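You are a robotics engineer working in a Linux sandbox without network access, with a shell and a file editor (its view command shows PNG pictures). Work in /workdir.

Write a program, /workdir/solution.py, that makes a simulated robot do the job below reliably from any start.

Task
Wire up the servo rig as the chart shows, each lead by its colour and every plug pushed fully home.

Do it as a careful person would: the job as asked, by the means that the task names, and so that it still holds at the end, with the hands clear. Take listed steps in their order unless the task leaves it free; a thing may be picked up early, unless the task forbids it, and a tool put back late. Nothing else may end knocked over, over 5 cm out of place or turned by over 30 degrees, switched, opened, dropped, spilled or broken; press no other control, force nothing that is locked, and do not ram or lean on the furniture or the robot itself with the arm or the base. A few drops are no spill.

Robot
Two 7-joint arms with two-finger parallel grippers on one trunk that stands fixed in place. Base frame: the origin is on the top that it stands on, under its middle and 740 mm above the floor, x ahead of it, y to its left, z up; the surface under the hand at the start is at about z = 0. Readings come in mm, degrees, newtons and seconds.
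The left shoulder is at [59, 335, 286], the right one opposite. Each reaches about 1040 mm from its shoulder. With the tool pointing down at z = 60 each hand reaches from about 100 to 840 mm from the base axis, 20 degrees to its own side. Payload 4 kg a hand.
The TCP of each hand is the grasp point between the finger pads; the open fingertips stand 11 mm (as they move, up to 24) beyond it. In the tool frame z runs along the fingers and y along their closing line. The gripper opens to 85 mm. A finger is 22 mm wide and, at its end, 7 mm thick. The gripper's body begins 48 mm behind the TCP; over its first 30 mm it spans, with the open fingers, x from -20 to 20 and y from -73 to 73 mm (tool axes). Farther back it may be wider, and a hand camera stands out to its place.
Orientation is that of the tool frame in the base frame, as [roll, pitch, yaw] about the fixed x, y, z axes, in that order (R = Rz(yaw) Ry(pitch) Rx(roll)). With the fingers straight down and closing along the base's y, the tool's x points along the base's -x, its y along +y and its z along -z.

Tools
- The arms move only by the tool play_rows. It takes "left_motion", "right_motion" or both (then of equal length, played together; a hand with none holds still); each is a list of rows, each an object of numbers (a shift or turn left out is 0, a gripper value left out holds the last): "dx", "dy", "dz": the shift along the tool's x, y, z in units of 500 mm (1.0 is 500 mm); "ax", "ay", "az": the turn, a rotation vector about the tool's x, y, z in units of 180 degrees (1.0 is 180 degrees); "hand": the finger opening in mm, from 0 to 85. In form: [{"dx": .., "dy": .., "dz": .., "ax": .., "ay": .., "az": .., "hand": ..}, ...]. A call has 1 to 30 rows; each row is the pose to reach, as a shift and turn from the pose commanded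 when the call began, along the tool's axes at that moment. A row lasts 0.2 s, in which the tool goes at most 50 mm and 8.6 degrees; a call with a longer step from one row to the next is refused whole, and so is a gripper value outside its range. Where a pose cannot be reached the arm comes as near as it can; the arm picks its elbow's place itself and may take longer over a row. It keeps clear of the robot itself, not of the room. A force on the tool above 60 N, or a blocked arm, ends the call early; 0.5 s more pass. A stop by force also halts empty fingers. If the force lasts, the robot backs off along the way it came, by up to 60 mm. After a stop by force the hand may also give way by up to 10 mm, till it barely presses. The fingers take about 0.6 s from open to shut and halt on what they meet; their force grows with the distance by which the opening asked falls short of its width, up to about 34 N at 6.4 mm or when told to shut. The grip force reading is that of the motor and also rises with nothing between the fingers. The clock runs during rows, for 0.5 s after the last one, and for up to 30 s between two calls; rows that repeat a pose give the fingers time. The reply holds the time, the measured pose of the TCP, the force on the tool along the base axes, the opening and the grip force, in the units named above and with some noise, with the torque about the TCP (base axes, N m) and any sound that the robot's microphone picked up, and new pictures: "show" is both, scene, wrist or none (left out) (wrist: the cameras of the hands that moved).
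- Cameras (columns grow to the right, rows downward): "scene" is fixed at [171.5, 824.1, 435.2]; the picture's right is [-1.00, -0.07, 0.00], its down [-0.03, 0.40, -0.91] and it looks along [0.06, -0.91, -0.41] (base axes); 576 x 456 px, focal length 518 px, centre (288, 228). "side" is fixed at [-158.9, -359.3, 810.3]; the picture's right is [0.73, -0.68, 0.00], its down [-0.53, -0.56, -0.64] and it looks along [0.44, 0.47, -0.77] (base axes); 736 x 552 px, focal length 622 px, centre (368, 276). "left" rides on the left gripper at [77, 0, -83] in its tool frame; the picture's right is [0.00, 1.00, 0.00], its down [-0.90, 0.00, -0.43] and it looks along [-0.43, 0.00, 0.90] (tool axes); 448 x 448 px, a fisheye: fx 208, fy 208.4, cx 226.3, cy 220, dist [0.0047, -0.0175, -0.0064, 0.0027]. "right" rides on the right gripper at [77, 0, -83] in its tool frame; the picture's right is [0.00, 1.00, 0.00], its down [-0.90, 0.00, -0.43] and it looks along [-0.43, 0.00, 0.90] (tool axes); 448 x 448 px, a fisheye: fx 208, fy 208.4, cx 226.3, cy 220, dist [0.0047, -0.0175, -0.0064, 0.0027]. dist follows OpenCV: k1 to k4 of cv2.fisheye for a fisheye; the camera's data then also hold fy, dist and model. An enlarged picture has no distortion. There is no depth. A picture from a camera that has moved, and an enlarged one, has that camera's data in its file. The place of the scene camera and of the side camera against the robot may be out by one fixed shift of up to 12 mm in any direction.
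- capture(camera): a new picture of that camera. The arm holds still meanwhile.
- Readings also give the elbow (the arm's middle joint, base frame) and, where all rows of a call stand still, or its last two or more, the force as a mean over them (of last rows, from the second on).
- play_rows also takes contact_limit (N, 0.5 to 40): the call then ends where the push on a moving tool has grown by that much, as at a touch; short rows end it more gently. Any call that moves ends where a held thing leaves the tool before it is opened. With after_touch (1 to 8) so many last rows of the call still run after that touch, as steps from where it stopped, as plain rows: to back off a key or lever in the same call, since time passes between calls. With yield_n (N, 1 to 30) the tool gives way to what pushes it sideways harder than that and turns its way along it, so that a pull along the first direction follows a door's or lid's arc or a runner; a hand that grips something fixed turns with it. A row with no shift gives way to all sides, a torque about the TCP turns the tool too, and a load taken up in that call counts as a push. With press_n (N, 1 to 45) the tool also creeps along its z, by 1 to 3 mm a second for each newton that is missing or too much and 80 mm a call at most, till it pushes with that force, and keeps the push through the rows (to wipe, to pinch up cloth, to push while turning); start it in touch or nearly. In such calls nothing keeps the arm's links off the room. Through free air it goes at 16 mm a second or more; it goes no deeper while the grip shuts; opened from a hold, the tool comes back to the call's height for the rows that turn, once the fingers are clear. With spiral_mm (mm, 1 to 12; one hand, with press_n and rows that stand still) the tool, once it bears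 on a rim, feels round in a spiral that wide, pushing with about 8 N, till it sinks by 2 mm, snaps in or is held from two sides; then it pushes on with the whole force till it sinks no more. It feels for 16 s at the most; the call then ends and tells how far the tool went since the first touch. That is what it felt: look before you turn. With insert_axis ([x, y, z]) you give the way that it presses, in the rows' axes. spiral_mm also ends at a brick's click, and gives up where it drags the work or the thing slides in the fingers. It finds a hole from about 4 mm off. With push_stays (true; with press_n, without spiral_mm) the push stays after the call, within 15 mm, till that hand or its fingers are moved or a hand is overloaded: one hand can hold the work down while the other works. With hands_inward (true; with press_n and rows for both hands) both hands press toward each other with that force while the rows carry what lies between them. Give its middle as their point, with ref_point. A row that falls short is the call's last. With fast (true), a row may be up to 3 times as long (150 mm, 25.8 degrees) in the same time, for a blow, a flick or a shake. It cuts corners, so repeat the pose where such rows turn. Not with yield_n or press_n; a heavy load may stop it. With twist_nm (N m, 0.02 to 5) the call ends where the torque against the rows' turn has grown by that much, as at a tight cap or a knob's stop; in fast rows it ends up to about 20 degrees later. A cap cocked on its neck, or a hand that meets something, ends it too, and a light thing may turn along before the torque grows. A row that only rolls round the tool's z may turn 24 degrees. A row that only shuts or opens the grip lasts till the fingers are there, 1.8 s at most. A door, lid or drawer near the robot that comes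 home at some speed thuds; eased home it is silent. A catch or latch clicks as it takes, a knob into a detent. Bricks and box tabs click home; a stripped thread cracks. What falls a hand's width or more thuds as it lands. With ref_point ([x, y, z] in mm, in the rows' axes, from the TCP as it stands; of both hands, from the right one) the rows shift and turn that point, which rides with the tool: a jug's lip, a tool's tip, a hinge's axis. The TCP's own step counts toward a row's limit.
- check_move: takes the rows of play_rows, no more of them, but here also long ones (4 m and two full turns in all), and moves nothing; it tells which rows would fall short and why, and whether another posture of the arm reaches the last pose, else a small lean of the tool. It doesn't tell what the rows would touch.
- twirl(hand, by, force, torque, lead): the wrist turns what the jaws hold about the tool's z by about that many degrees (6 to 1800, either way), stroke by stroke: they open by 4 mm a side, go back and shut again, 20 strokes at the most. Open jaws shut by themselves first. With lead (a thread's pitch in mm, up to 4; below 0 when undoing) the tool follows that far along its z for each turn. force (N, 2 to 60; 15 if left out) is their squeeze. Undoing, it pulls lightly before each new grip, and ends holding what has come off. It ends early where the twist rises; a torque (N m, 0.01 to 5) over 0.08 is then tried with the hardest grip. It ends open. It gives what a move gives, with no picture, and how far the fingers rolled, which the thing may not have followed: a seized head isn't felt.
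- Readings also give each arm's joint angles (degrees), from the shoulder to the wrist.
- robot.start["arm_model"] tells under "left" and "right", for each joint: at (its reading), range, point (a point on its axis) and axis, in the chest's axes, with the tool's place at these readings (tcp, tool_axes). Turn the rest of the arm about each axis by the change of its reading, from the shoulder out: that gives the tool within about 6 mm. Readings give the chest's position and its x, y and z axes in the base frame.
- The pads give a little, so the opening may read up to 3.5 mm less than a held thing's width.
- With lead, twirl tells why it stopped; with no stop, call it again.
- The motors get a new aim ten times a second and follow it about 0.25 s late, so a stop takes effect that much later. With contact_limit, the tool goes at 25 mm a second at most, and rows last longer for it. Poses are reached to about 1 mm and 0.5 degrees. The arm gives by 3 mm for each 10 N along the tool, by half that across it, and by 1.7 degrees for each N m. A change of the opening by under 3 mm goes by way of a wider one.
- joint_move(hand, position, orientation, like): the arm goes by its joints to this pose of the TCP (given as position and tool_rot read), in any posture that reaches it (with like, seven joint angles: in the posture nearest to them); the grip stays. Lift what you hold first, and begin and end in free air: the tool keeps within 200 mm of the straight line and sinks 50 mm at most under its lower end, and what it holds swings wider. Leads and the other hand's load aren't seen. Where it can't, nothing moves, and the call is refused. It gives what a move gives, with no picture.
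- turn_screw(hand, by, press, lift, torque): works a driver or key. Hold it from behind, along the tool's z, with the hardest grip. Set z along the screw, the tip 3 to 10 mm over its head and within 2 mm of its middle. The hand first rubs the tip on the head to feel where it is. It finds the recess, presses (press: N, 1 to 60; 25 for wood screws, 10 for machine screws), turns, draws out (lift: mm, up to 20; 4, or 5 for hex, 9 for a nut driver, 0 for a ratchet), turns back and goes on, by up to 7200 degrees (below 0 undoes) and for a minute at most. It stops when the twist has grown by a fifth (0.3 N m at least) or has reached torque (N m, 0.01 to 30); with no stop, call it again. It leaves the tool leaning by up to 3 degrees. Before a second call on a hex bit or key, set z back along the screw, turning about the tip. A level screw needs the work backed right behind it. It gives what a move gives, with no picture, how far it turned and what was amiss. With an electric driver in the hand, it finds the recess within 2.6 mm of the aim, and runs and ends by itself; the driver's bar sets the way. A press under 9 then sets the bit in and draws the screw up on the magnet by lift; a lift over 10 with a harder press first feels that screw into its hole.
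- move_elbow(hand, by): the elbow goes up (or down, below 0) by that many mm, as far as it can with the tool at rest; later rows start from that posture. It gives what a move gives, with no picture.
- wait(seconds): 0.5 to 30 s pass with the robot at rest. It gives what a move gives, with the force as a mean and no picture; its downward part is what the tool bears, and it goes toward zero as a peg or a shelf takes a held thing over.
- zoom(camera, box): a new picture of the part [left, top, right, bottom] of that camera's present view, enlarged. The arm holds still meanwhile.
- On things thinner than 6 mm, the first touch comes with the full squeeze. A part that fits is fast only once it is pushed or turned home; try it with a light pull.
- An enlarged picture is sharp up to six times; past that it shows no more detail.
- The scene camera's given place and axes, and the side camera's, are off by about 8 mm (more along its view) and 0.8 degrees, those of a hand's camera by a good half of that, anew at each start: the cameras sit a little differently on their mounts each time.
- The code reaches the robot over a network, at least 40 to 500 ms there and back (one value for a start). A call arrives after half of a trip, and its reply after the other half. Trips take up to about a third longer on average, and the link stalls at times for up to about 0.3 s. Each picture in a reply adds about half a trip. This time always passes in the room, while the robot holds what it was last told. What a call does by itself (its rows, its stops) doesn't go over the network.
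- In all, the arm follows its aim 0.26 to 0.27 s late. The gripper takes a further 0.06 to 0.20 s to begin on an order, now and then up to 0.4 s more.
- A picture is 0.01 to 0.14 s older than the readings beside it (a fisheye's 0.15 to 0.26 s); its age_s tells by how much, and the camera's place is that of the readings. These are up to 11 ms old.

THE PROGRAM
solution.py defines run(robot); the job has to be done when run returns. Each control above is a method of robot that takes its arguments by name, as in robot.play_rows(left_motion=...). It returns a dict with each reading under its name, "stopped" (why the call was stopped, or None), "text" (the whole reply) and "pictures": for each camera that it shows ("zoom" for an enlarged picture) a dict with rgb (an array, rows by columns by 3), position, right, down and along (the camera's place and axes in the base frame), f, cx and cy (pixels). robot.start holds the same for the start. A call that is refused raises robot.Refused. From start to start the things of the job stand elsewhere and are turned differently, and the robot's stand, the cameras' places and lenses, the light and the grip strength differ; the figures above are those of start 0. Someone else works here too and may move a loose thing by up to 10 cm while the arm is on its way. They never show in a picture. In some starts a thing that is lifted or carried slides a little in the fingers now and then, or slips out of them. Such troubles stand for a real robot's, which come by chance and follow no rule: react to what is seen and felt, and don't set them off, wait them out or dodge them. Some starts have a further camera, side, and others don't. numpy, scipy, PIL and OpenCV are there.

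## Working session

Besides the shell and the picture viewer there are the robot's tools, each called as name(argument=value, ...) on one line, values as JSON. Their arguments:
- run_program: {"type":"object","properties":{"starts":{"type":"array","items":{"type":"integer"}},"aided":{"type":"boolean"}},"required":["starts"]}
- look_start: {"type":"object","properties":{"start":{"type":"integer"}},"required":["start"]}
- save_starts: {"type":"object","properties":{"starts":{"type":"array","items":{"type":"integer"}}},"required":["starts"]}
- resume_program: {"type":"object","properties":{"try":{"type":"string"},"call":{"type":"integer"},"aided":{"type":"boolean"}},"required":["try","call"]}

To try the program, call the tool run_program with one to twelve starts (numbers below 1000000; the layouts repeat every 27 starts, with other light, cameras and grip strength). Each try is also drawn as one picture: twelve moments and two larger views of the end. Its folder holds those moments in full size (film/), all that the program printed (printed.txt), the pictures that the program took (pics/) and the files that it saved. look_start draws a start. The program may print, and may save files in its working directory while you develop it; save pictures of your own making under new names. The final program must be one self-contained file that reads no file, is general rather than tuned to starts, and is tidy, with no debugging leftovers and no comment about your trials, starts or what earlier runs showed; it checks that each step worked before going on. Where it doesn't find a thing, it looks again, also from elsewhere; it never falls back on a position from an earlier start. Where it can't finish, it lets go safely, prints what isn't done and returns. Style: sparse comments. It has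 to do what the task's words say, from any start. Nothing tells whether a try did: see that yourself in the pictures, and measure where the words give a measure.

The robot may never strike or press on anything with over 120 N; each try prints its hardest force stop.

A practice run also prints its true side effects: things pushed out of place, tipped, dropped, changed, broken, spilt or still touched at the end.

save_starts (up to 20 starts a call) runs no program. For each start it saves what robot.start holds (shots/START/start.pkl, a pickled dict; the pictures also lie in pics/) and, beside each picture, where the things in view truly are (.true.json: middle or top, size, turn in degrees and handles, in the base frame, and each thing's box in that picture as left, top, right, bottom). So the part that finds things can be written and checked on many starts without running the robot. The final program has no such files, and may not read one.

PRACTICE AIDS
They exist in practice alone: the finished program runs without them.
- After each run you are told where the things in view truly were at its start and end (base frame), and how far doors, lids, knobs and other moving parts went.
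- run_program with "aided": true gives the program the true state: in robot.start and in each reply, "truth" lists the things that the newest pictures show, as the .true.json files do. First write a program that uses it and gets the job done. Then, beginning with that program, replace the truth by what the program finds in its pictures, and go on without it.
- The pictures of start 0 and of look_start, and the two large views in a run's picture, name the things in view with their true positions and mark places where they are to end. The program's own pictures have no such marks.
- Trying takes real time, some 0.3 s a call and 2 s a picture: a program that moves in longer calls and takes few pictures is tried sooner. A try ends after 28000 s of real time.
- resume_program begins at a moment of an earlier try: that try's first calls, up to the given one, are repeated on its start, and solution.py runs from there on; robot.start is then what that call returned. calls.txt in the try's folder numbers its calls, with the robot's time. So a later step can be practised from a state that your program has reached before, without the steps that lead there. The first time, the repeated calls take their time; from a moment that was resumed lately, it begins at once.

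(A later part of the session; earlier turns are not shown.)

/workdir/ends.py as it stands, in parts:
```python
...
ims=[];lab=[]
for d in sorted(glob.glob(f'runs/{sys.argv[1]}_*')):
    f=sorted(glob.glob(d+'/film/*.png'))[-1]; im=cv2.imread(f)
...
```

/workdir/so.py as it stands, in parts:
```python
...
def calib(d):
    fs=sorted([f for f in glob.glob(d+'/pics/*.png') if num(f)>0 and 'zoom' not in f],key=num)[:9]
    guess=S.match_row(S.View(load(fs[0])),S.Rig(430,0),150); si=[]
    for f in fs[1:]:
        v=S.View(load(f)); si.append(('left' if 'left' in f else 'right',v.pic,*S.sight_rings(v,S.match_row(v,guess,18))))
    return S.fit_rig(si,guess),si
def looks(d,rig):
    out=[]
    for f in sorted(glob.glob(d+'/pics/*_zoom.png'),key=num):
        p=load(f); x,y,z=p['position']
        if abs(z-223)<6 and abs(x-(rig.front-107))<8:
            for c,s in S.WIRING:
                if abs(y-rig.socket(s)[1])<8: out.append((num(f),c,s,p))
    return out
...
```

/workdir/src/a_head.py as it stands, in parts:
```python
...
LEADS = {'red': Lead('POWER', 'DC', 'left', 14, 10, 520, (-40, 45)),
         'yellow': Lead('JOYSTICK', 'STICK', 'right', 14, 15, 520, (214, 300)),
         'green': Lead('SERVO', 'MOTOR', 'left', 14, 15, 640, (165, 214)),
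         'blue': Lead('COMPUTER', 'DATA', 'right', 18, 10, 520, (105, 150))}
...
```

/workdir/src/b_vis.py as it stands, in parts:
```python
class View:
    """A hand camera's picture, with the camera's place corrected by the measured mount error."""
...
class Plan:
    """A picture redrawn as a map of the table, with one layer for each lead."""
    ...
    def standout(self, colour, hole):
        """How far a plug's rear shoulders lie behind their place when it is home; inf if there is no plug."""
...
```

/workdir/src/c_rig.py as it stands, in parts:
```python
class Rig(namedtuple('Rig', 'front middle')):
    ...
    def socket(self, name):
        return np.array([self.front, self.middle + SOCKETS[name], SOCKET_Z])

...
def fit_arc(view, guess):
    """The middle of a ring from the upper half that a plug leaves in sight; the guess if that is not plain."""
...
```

run_program(starts=[335563,462707,986374,467121,246759,305870,758569,173727,210377,256070,353941,852758])

```text
start 335563: the program ran to its end; ended at 595 s after 281 calls; force stops 0; side effects: none; picture: runs/040_start335563/film.png
truly, at the start (base frame, mm): red lead middle [269.0, -157.0, 3.0]; red plug middle [209.0, -21.0, 7.0], turned 15.0 degrees; red plug middle [251.0, -10.0, 7.0], turned 15.0 degrees; yellow lead middle [313.0, 251.0, 3.0]; yellow plug middle [230.0, 125.0, 7.0], turned 161.0 degrees; yellow plug middle [270.0, 107.0, 7.0], turned 159.0 degrees; green lead middle [360.0, -162.0, 3.0]; green plug middle [342.0, 18.0, 7.0], turned -1.0 degrees; green plug middle [386.0, 17.0, 7.0], turned -1.0 degrees; blue lead middle [331.0, 243.0, 5.0]; blue plug middle [336.0, 100.0, 7.0], turned -163.0 degrees; blue plug middle [383.0, 99.0, 7.0], turned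 -167.0 degrees; wiring chart middle [642.0, 40.0, 161.0], turned -90.0 degrees; purple t-shirt middle [617.0, 550.0, 345.0]
truly, at the end (base frame, mm): red lead middle [289.0, 181.0, 9.0]; red plug middle [431.0, 240.0, 30.0], turned -90.0 degrees; red plug middle [431.0, 130.0, 30.0], turned -90.0 degrees; yellow lead middle [295.0, -70.0, 10.0]; yellow plug middle [433.0, -160.0, 30.0], turned -90.0 degrees; yellow plug middle [433.0, 40.0, 30.0], turned -90.0 degrees; green lead middle [281.0, 179.0, 8.0]; green plug middle [433.0, 350.0, 30.0], turned -90.0 degrees; green plug middle [433.0, -5.0, 30.0], turned -90.0 degrees; blue lead middle [296.0, -167.0, 9.0]; blue plug middle [431.0, -275.0, 30.0], turned -90.0 degrees; blue plug middle [431.0, -50.0, 30.0], turned -90.0 degrees; purple t-shirt middle [617.0, 550.0, 345.0]
All eight plugs are home.

start 462707: the program ran to its end; ended at 575 s after 281 calls; force stops 0; side effects: none; picture: runs/040_start462707/film.png
truly, at the start (base frame, mm): red lead middle [192.0, -156.0, 3.0]; red plug middle [167.0, -10.0, 7.0], turned 1.0 degrees; red plug middle [211.0, -9.0, 7.0], turned 1.0 degrees; yellow lead middle [336.0, 354.0, 3.0]; yellow plug middle [239.0, 239.0, 7.0], turned 148.0 degrees; yellow plug middle [276.0, 216.0, 7.0], turned 148.0 degrees; green lead middle [383.0, -243.0, 3.0]; green plug middle [352.0, -65.0, 7.0], turned 3.0 degrees; green plug middle [396.0, -63.0, 7.0], turned 3.0 degrees; blue lead middle [396.0, 275.0, 3.0]; blue plug middle [350.0, 136.0, 7.0], turned 168.0 degrees; blue plug middle [393.0, 127.0, 7.0], turned 168.0 degrees; wiring chart middle [629.0, 56.0, 161.0], turned -90.0 degrees; purple t-shirt middle [618.0, 550.0, 345.0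]
truly, at the end (base frame, mm): red lead middle [289.0, 182.0, 9.0]; red plug middle [431.0, 240.0, 30.0], turned -90.0 degrees; red plug middle [431.0, 130.0, 30.0], turned -90.0 degrees; yellow lead middle [295.0, -68.0, 9.0]; yellow plug middle [433.0, -160.0, 30.0], turned -90.0 degrees; yellow plug middle [433.0, 40.0, 30.0], turned -90.0 degrees; green lead middle [281.0, 179.0, 8.0]; green plug middle [433.0, 350.0, 30.0], turned -90.0 degrees; green plug middle [433.0, -5.0, 30.0], turned -90.0 degrees; blue lead middle [295.0, -171.0, 9.0]; blue plug middle [431.0, -275.0, 30.0], turned -90.0 degrees; blue plug middle [431.0, -50.0, 30.0], turned -89.0 degrees; purple t-shirt middle [618.0, 550.0, 345.0]
All eight plugs are home.

start 986374: the program ran to its end; ended at 631 s after 295 calls; force stops 0; side effects: none; picture: runs/040_start986374/film.png
truly, at the start (base frame, mm): red lead middle [191.0, -178.0, 3.0]; red plug middle [209.0, -31.0, 7.0], turned -16.0 degrees; red plug middle [252.0, -43.0, 7.0], turned -16.0 degrees; yellow lead middle [199.0, 228.0, 3.0]; yellow plug middle [181.0, 78.0, 7.0], turned -178.0 degrees; yellow plug middle [225.0, 80.0, 7.0], turned -178.0 degrees; green lead middle [283.0, -262.0, 3.0]; green plug middle [307.0, -83.0, 7.0], turned -15.0 degrees; green plug middle [349.0, -94.0, 7.0], turned -15.0 degrees; blue lead middle [293.0, 202.0, 3.0]; blue plug middle [299.0, 54.0, 7.0], turned -169.0 degrees; blue plug middle [342.0, 62.0, 7.0], turned -169.0 degrees; wiring chart middle [625.0, -91.0, 161.0], turned -90.0 degrees; purple t-shirt middle [617.0, 500.0, 345.0]
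truly, at the end (base frame, mm): red lead middle [289.0, 131.0, 9.0]; red plug middle [431.0, 190.0, 30.0], turned -90.0 degrees; red plug middle [431.0, 80.0, 30.0], turned -90.0 degrees; yellow lead middle [294.0, -120.0, 10.0]; yellow plug middle [433.0, -210.0, 30.0], turned -90.0 degrees; yellow plug middle [433.0, -10.0, 30.0], turned -90.0 degrees; green lead middle [281.0, 130.0, 8.0]; green plug middle [433.0, 300.0, 30.0], turned -90.0 degrees; green plug middle [433.0, -55.0, 30.0], turned -90.0 degrees; blue lead middle [296.0, -219.0, 10.0]; blue plug middle [431.0, -325.0, 30.0], turned -90.0 degrees; blue plug middle [431.0, -100.0, 30.0], turned -90.0 degrees
Trying again: the red plug needed a better grip.
All eight plugs are home.

start 467121: the program ran to its end; ended at 580 s after 296 calls; force stops 0; side effects: none; picture: runs/040_start467121/film.png
truly, at the start (base frame, mm): red lead middle [215.0, -208.0, 3.0]; red plug middle [163.0, -68.0, 7.0], turned 12.0 degrees; red plug middle [206.0, -59.0, 7.0], turned 12.0 degrees; yellow lead middle [186.0, 198.0, 3.0]; yellow plug middle [186.0, 47.0, 7.0], turned -172.0 degrees; yellow plug middle [229.0, 53.0, 7.0], turned -172.0 degrees; green lead middle [338.0, -338.0, 3.0]; green plug middle [305.0, -160.0, 7.0], turned 4.0 degrees; green plug middle [349.0, -157.0, 7.0], turned 4.0 degrees; blue lead middle [301.0, 206.0, 3.0]; blue plug middle [290.0, 58.0, 7.0], turned -175.0 degrees; blue plug middle [334.0, 61.0, 7.0], turned -175.0 degrees; wiring chart middle [587.0, -16.0, 161.0], turned -89.0 degrees; purple t-shirt middle [567.0, 500.0, 345.0]
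truly, at the end (base frame, mm): red lead middle [239.0, 132.0, 9.0]; red plug middle [381.0, 190.0, 30.0], turned -90.0 degrees; red plug middle [381.0, 80.0, 30.0], turned -90.0 degrees; yellow lead middle [245.0, -121.0, 9.0]; yellow plug middle [383.0, -210.0, 30.0], turned -90.0 degrees; yellow plug middle [383.0, -10.0, 30.0], turned -90.0 degrees; green lead middle [232.0, 129.0, 8.0]; green plug middle [383.0, 300.0, 30.0], turned -90.0 degrees; green plug middle [383.0, -55.0, 30.0], turned -90.0 degrees; blue lead middle [246.0, -217.0, 10.0]; blue plug middle [381.0, -325.0, 30.0], turned -90.0 degrees; blue plug middle [381.0, -100.0, 30.0], turned -90.0 degrees; purple t-shirt middle [567.0, 500.0, 345.0]
Trying again: the red plug needed a better grip.
All eight plugs are home.

start 246759: the program ran to its end; ended at 634 s after 279 calls; force stops 0; side effects: none; picture: runs/040_start246759/film.png
truly, at the start (base frame, mm): red lead middle [249.0, -166.0, 3.0]; red plug middle [207.0, -23.0, 7.0], turned 8.0 degrees; red plug middle [251.0, -17.0, 7.0], turned 8.0 degrees; yellow lead middle [193.0, 277.0, 3.0]; yellow plug middle [227.0, 130.0, 7.0], turned -158.0 degrees; yellow plug middle [268.0, 146.0, 7.0], turned -158.0 degrees; green lead middle [377.0, -228.0, 3.0]; green plug middle [373.0, -63.0, 7.0], turned 18.0 degrees; green plug middle [415.0, -49.0, 7.0], turned 18.0 degrees; blue lead middle [390.0, 333.0, 3.0]; blue plug middle [359.0, 195.0, 7.0], turned 162.0 degrees; blue plug middle [401.0, 182.0, 7.0], turned 162.0 degrees; purple t-shirt middle [617.0, 550.0, 345.0]; wiring chart middle [633.0, 56.0, 161.0], turned -92.0 degrees; light switch rocker middle [734.0, -450.0, 403.0], turned to 7.0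 degrees (shut -7.0, open 7.0)
truly, at the end (base frame, mm): red lead middle [289.0, 180.0, 10.0]; red plug middle [431.0, 240.0, 30.0], turned -90.0 degrees; red plug middle [431.0, 130.0, 30.0], turned -90.0 degrees; yellow lead middle [294.0, -70.0, 10.0]; yellow plug middle [434.0, -160.0, 30.0], turned -90.0 degrees; yellow plug middle [433.0, 40.0, 30.0], turned -90.0 degrees; green lead middle [282.0, 189.0, 9.0]; green plug middle [433.0, 350.0, 30.0], turned -90.0 degrees; green plug middle [433.0, -5.0, 30.0], turned -90.0 degrees; blue lead middle [298.0, -180.0, 10.0]; blue plug middle [431.0, -275.0, 30.0], turned -90.0 degrees; blue plug middle [431.0, -50.0, 30.0], turned -90.0 degrees
truly, parts that move: light switch rocker turns from -7 (shut) to 7 (open) degrees: 7 at the start, 7 to 7 on the way, 7 at the end
All eight plugs are home.

start 305870: the program ran to its end; ended at 649 s after 281 calls; force stops 0; side effects: none; picture: runs/040_start305870/film.png
truly, at the start (base frame, mm): red lead middle [126.0, -113.0, 3.0]; red plug middle [190.0, 21.0, 7.0], turned -34.0 degrees; red plug middle [227.0, -4.0, 7.0], turned -34.0 degrees; yellow lead middle [238.0, 330.0, 3.0]; yellow plug middle [158.0, 202.0, 7.0], turned 157.0 degrees; yellow plug middle [198.0, 185.0, 7.0], turned 157.0 degrees; green lead middle [257.0, -245.0, 3.0]; green plug middle [294.0, -68.0, 7.0], turned -19.0 degrees; green plug middle [336.0, -82.0, 7.0], turned -19.0 degrees; blue lead middle [242.0, 185.0, 7.0]; blue plug middle [281.0, 42.0, 7.0], turned -152.0 degrees; blue plug middle [320.0, 62.0, 7.0], turned -152.0 degrees; wiring chart middle [578.0, 46.0, 161.0], turned -90.0 degrees; purple t-shirt middle [567.0, 550.0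, 345.0]
truly, at the end (base frame, mm): red lead middle [239.0, 193.0, 9.0]; red plug middle [381.0, 240.0, 30.0], turned -90.0 degrees; red plug middle [381.0, 130.0, 30.0], turned -90.0 degrees; yellow lead middle [244.0, -69.0, 9.0]; yellow plug middle [383.0, -160.0, 30.0], turned -90.0 degrees; yellow plug middle [383.0, 40.0, 30.0], turned -90.0 degrees; green lead middle [231.0, 185.0, 8.0]; green plug middle [383.0, 350.0, 30.0], turned -90.0 degrees; green plug middle [383.0, -5.0, 30.0], turned -90.0 degrees; blue lead middle [245.0, -167.0, 9.0]; blue plug middle [381.0, -275.0, 30.0], turned -90.0 degrees; blue plug middle [381.0, -50.0, 30.0], turned -90.0 degrees; purple t-shirt middle [567.0, 550.0, 345.0]
All eight plugs are home.

start 758569: the program ran to its end; ended at 674 s after 335 calls; force stops 0; side effects: none; picture: runs/040_start758569/film.png
truly, at the start (base frame, mm): red lead middle [186.0, -169.0, 5.0]; red plug middle [169.0, -17.0, 7.0], turned 6.0 degrees; red plug middle [192.0, -27.0, 7.0], turned 0.0 degrees; yellow lead middle [276.0, 253.0, 3.0]; yellow plug middle [204.0, 120.0, 7.0], turned 160.0 degrees; yellow plug middle [245.0, 105.0, 7.0], turned 160.0 degrees; green lead middle [222.0, -158.0, 3.0]; green plug middle [285.0, 11.0, 7.0], turned -24.0 degrees; green plug middle [324.0, -9.0, 7.0], turned -28.0 degrees; blue lead middle [419.0, 315.0, 25.0]; blue plug middle [354.0, 188.0, 7.0], turned 162.0 degrees; blue plug middle [395.0, 175.0, 7.0], turned 162.0 degrees; wiring chart middle [625.0, -10.0, 161.0], turned -91.0 degrees; purple t-shirt middle [618.0, 550.0, 345.0]
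truly, at the end (base frame, mm): red lead middle [289.0, 182.0, 9.0]; red plug middle [431.0, 240.0, 30.0], turned -90.0 degrees; red plug middle [431.0, 130.0, 30.0], turned -90.0 degrees; yellow lead middle [297.0, -84.0, 11.0]; yellow plug middle [433.0, -160.0, 30.0], turned -90.0 degrees; yellow plug middle [433.0, 40.0, 30.0], turned -90.0 degrees; green lead middle [282.0, 182.0, 8.0]; green plug middle [433.0, 350.0, 30.0], turned -90.0 degrees; green plug middle [433.0, -5.0, 30.0], turned -90.0 degrees; blue lead middle [336.0, -171.0, 28.0]; blue plug middle [431.0, -275.0, 30.0], turned -91.0 degrees; blue plug middle [431.0, -50.0, 30.0], turned 90.0 degrees; purple t-shirt middle [618.0, 550.0, 345.0]
Trying again: there was no room to grip the red plug.
Trying again: the blue plug lay on its edge.
Trying again: the blue plug lay on its edge.
All eight plugs are home.

start 173727: the program ran to its end; ended at 700 s after 363 calls; force stops 0; side effects: none; picture: runs/040_start173727/film.png
truly, at the start (base frame, mm): red lead middle [200.0, -307.0, 5.0]; red plug middle [188.0, -166.0, 7.0], turned -8.0 degrees; red plug middle [235.0, -158.0, 7.0], turned -15.0 degrees; yellow lead middle [179.0, 70.0, 3.0]; yellow plug middle [175.0, -81.0, 7.0], turned -173.0 degrees; yellow plug middle [218.0, -76.0, 7.0], turned -173.0 degrees; green lead middle [230.0, -274.0, 3.0]; green plug middle [333.0, -137.0, 7.0], turned -58.0 degrees; green plug middle [354.0, -141.0, 7.0], turned -33.0 degrees; blue lead middle [384.0, 99.0, 3.0]; blue plug middle [314.0, -32.0, 7.0], turned 160.0 degrees; blue plug middle [355.0, -47.0, 7.0], turned 160.0 degrees; wiring chart middle [630.0, -124.0, 161.0], turned -88.0 degrees; purple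 t-shirt middle [618.0, 450.0, 345.0]
truly, at the end (base frame, mm): red lead middle [288.0, 84.0, 10.0]; red plug middle [431.0, 140.0, 30.0], turned -90.0 degrees; red plug middle [431.0, 30.0, 30.0], turned -90.0 degrees; yellow lead middle [295.0, -175.0, 18.0]; yellow plug middle [433.0, -60.0, 30.0], turned 90.0 degrees; yellow plug middle [433.0, -260.0, 30.0], turned 121.0 degrees; green lead middle [311.0, 118.0, 13.0]; green plug middle [433.0, -105.0, 30.0], turned -92.0 degrees; green plug middle [433.0, 250.0, 30.0], turned -90.0 degrees; blue lead middle [296.0, -271.0, 10.0]; blue plug middle [431.0, -375.0, 30.0], turned -90.0 degrees; blue plug middle [431.0, -150.0, 30.0], turned -90.0 degrees
Trying again: there was no room to grip the green plug.
Trying again: the green plug did not go into MOTOR.
Trying again: the green plug needed a better grip.
Trying again: the red plug needed a better grip.
All eight plugs are home.

start 210377: the program ran to its end; ended at 605 s after 300 calls; force stops 0; side effects: none; picture: runs/040_start210377/film.png
truly, at the start (base frame, mm): red lead middle [204.0, -246.0, 3.0]; red plug middle [250.0, -105.0, 7.0], turned -27.0 degrees; red plug middle [289.0, -125.0, 7.0], turned -27.0 degrees; yellow lead middle [302.0, 319.0, 4.0]; yellow plug middle [216.0, 185.0, 7.0], turned 153.0 degrees; yellow plug middle [271.0, 179.0, 7.0], turned 150.0 degrees; green lead middle [370.0, -177.0, 3.0]; green plug middle [348.0, 2.0, 7.0], turned 0.0 degrees; green plug middle [392.0, 2.0, 7.0], turned 0.0 degrees; blue lead middle [352.0, 266.0, 3.0]; blue plug middle [364.0, 118.0, 7.0], turned -169.0 degrees; blue plug middle [406.0, 128.0, 7.0], turned -168.0 degrees; wiring chart middle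 [641.0, -26.0, 161.0], turned -90.0 degrees; purple t-shirt middle [617.0, 550.0, 345.0]
truly, at the end (base frame, mm): red lead middle [289.0, 183.0, 9.0]; red plug middle [431.0, 240.0, 31.0], turned -90.0 degrees; red plug middle [431.0, 130.0, 29.0], turned -90.0 degrees; yellow lead middle [295.0, -76.0, 17.0]; yellow plug middle [433.0, 40.0, 30.0], turned 90.0 degrees; yellow plug middle [433.0, -160.0, 30.0], turned 152.0 degrees; green lead middle [281.0, 182.0, 10.0]; green plug middle [433.0, 350.0, 30.0], turned -90.0 degrees; green plug middle [433.0, -5.0, 30.0], turned -90.0 degrees; blue lead middle [296.0, -171.0, 11.0]; blue plug middle [431.0, -275.0, 30.0], turned -90.0 degrees; blue plug middle [431.0, -50.0, 30.0], turned -90.0 degrees; purple t-shirt middle [617.0, 550.0, 345.0]
Trying again: the red plug needed a better grip.
All eight plugs are home.

start 256070: the program ran to its end; ended at 580 s after 295 calls; force stops 0; side effects: none; picture: runs/040_start256070/film.png
truly, at the start (base frame, mm): red lead middle [126.0, -111.0, 3.0]; red plug middle [188.0, 24.0, 7.0], turned -33.0 degrees; red plug middle [225.0, 0.0, 7.0], turned -33.0 degrees; yellow lead middle [287.0, 282.0, 3.0]; yellow plug middle [235.0, 140.0, 7.0], turned 168.0 degrees; yellow plug middle [278.0, 131.0, 7.0], turned 168.0 degrees; green lead middle [344.0, -280.0, 3.0]; green plug middle [339.0, -100.0, 7.0], turned -5.0 degrees; green plug middle [383.0, -104.0, 7.0], turned -5.0 degrees; blue lead middle [366.0, 208.0, 3.0]; blue plug middle [362.0, 59.0, 7.0], turned -173.0 degrees; blue plug middle [405.0, 64.0, 7.0], turned -173.0 degrees; wiring chart middle [632.0, 16.0, 161.0], turned -91.0 degrees; purple t-shirt middle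 [618.0, 550.0, 345.0]
truly, at the end (base frame, mm): red lead middle [289.0, 182.0, 9.0]; red plug middle [431.0, 240.0, 30.0], turned -90.0 degrees; red plug middle [431.0, 130.0, 30.0], turned -90.0 degrees; yellow lead middle [294.0, -70.0, 10.0]; yellow plug middle [433.0, -160.0, 30.0], turned -90.0 degrees; yellow plug middle [433.0, 40.0, 30.0], turned -90.0 degrees; green lead middle [281.0, 180.0, 8.0]; green plug middle [433.0, 350.0, 30.0], turned -90.0 degrees; green plug middle [433.0, -5.0, 30.0], turned -90.0 degrees; blue lead middle [295.0, -168.0, 10.0]; blue plug middle [431.0, -275.0, 30.0], turned -90.0 degrees; blue plug middle [431.0, -50.0, 30.0], turned -90.0 degrees; purple t-shirt middle [618.0, 550.0, 345.0]
Trying again: the red plug needed a better grip.
All eight plugs are home.

start 353941: the program ran to its end; ended at 610 s after 320 calls; force stops 0; side effects: none; picture: runs/040_start353941/film.png
truly, at the start (base frame, mm): red lead middle [343.0, -358.0, 3.0]; red plug middle [291.0, -219.0, 7.0], turned 12.0 degrees; red plug middle [334.0, -210.0, 7.0], turned 12.0 degrees; yellow lead middle [287.0, 30.0, 3.0]; yellow plug middle [202.0, -95.0, 7.0], turned 154.0 degrees; yellow plug middle [242.0, -114.0, 7.0], turned 154.0 degrees; green lead middle [358.0, -296.0, 4.0]; green plug middle [348.0, -121.0, 7.0], turned -4.0 degrees; green plug middle [392.0, -124.0, 7.0], turned -4.0 degrees; blue lead middle [299.0, 191.0, 3.0]; blue plug middle [357.0, 55.0, 7.0], turned -149.0 degrees; blue plug middle [395.0, 77.0, 7.0], turned -149.0 degrees; wiring chart middle [640.0, -37.0, 161.0], turned -90.0 degrees; light switch rocker middle [734.0, -550.0, 403.0], turned to 7.0 degrees (shut -7.0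, open 7.0)
truly, at the end (base frame, mm): red lead middle [289.0, 82.0, 9.0]; red plug middle [431.0, 140.0, 30.0], turned -90.0 degrees; red plug middle [431.0, 30.0, 30.0], turned -90.0 degrees; yellow lead middle [294.0, -169.0, 10.0]; yellow plug middle [434.0, -260.0, 30.0], turned -90.0 degrees; yellow plug middle [433.0, -60.0, 30.0], turned -90.0 degrees; green lead middle [282.0, 87.0, 8.0]; green plug middle [433.0, 250.0, 30.0], turned -90.0 degrees; green plug middle [433.0, -105.0, 30.0], turned -90.0 degrees; blue lead middle [296.0, -269.0, 9.0]; blue plug middle [431.0, -375.0, 30.0], turned -90.0 degrees; blue plug middle [431.0, -150.0, 30.0], turned -90.0 degrees
truly, parts that move: light switch rocker turns from -7 (shut) to 7 (open) degrees: 7 at the start, 7 to 7 on the way, 7 at the end
Trying again: the green plug needed a better grip.
Trying again: the red plug needed a better grip.
All eight plugs are home.

start 852758: the program ran to its end; ended at 594 s after 278 calls; force stops 0; side effects: none; picture: runs/040_start852758/film.png
truly, at the start (base frame, mm): red lead middle [254.0, -180.0, 3.0]; red plug middle [175.0, -54.0, 7.0], turned 23.0 degrees; red plug middle [216.0, -37.0, 7.0], turned 23.0 degrees; yellow lead middle [190.0, 212.0, 3.0]; yellow plug middle [189.0, 61.0, 7.0], turned -172.0 degrees; yellow plug middle [232.0, 67.0, 7.0], turned -172.0 degrees; green lead middle [364.0, -170.0, 3.0]; green plug middle [291.0, -5.0, 7.0], turned 17.0 degrees; green plug middle [333.0, 8.0, 7.0], turned 17.0 degrees; blue lead middle [306.0, 276.0, 3.0]; blue plug middle [365.0, 140.0, 7.0], turned -148.0 degrees; blue plug middle [402.0, 163.0, 7.0], turned -148.0 degrees; purple t-shirt middle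 [618.0, 550.0, 345.0]; wiring chart middle [634.0, 97.0, 161.0], turned -92.0 degrees
truly, at the end (base frame, mm): red lead middle [289.0, 180.0, 9.0]; red plug middle [431.0, 240.0, 30.0], turned -90.0 degrees; red plug middle [431.0, 130.0, 30.0], turned -90.0 degrees; yellow lead middle [295.0, -72.0, 10.0]; yellow plug middle [433.0, -160.0, 30.0], turned -90.0 degrees; yellow plug middle [433.0, 40.0, 30.0], turned -90.0 degrees; green lead middle [281.0, 178.0, 8.0]; green plug middle [433.0, 350.0, 30.0], turned -90.0 degrees; green plug middle [433.0, -5.0, 30.0], turned -90.0 degrees; blue lead middle [296.0, -170.0, 10.0]; blue plug middle [431.0, -275.0, 30.0], turned -91.0 degrees; blue plug middle [431.0, -50.0, 30.0], turned -90.0 degrees
truly, parts that move: light switch rocker turns from -7 (shut) to 7 (open) degrees: 7 at the start, 7 to 7 on the way, 7 at the end
All eight plugs are home.
```

```bash
cd /workdir && cat > last8.py <<'E'
"""last look at each socket, for each start of a run"""
import sys,glob,cv2,numpy as np,pickle,os,so,solution as S
rows=[]
for d in sorted(glob.glob(f'runs/{sys.argv[1]}_*')):
    rig,m=so.calib(d)[0]; last={}; gaps={}
    for n,c,s,p in so.looks(d,rig):
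        v=S.View(p,m[S.LEADS[c].arm]); hole=rig.socket(s); h=S.fit_arc(v,hole)
        last[s]=p; gaps.setdefault(s,[]).append(round(float(S.Plan(v,rig,hole-[20,0,0],60,h[2]).standout(c,h)),1))
    ims=[]
    for c,s in S.WIRING:
        im=last[s]['rgb'][...,::-1]; h,w=im.shape[:2]
        ims.append(cv2.resize(im[int(h*.42):int(h*.97),int(w*.225):int(w*.775)][::-1,::-1],(190,190),interpolation=cv2.INTER_AREA))
    r=np.hstack(ims); cv2.putText(r,d.split('start')[1],(2,184),0,0.5,(0,255,255),1); rows.append(r)
    print(d[5:],' '.join(f'{s[:3]}{gaps[s]}'.replace(' ','') for c,s in S.WIRING))
cv2.imwrite('v/a.png',np.vstack(rows[:6])); cv2.imwrite('v/b.png',np.vstack(rows[6:]))
E
python last8.py 040; python - <<'E'
import cv2,glob,numpy as np
ims=[]
for s in (758569,173727):
    im=cv2.imread(f'/workdir/runs/040_start{s}/film.png'); h=im.shape[0]; print(im.shape); ims.append(im[int(h*0.58):])
cv2.imwrite('/workdir/v/c.png',np.vstack(ims))
E
```

```text
040_start173727 POW[-0.4] DC[-0.2] SER[-0.8] MOT[inf,-0.5] JOY[0.0] STI[0.1] COM[-0.5] DAT[-0.2]
040_start210377 POW[-0.5] DC[0.2] SER[-0.1] MOT[-0.5] JOY[-0.4] STI[-0.1] COM[-0.8] DAT[-0.3]
040_start246759 POW[-0.1] DC[0.1] SER[-0.1] MOT[-0.2] JOY[0.0] STI[0.2] COM[-0.1] DAT[-0.2]
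040_start256070 POW[-0.2] DC[-0.2] SER[0.0] MOT[-0.2] JOY[-0.2] STI[0.0] COM[-0.2] DAT[-0.1]
040_start305870 POW[0.0] DC[0.2] SER[-0.2] MOT[-0.1] JOY[-0.5] STI[-0.2] COM[-0.3] DAT[-0.3]
040_start335563 POW[-0.5] DC[-0.2] SER[-0.5] MOT[-0.5] JOY[-0.2] STI[0.0] COM[-0.3] DAT[-0.1]
040_start353941 POW[0.0] DC[-0.2] SER[0.1] MOT[0.2] JOY[-1.0] STI[-0.6] COM[-1.0] DAT[-0.5]
040_start462707 POW[0.1] DC[-0.2] SER[-0.2] MOT[-0.2] JOY[-0.2] STI[-0.2] COM[-0.3] DAT[-0.3]
040_start467121 POW[0.5] DC[0.6] SER[0.6] MOT[0.6] JOY[-0.4] STI[-0.2] COM[-0.4] DAT[-0.6]
040_start758569 POW[0.2] DC[0.2] SER[0.1] MOT[0.0] JOY[-0.2] STI[-0.2] COM[-0.2] DAT[-0.3]
040_start852758 POW[0.1] DC[0.0] SER[0.1] MOT[0.0] JOY[-0.2] STI[-0.2] COM[-0.2] DAT[-0.2]
040_start986374 POW[0.1] DC[-0.2] SER[-0.2] MOT[-0.2] JOY[-0.2] STI[0.1] COM[-0.3] DAT[-0.2]
(1000, 1280, 3)
(1000, 1280, 3)
```

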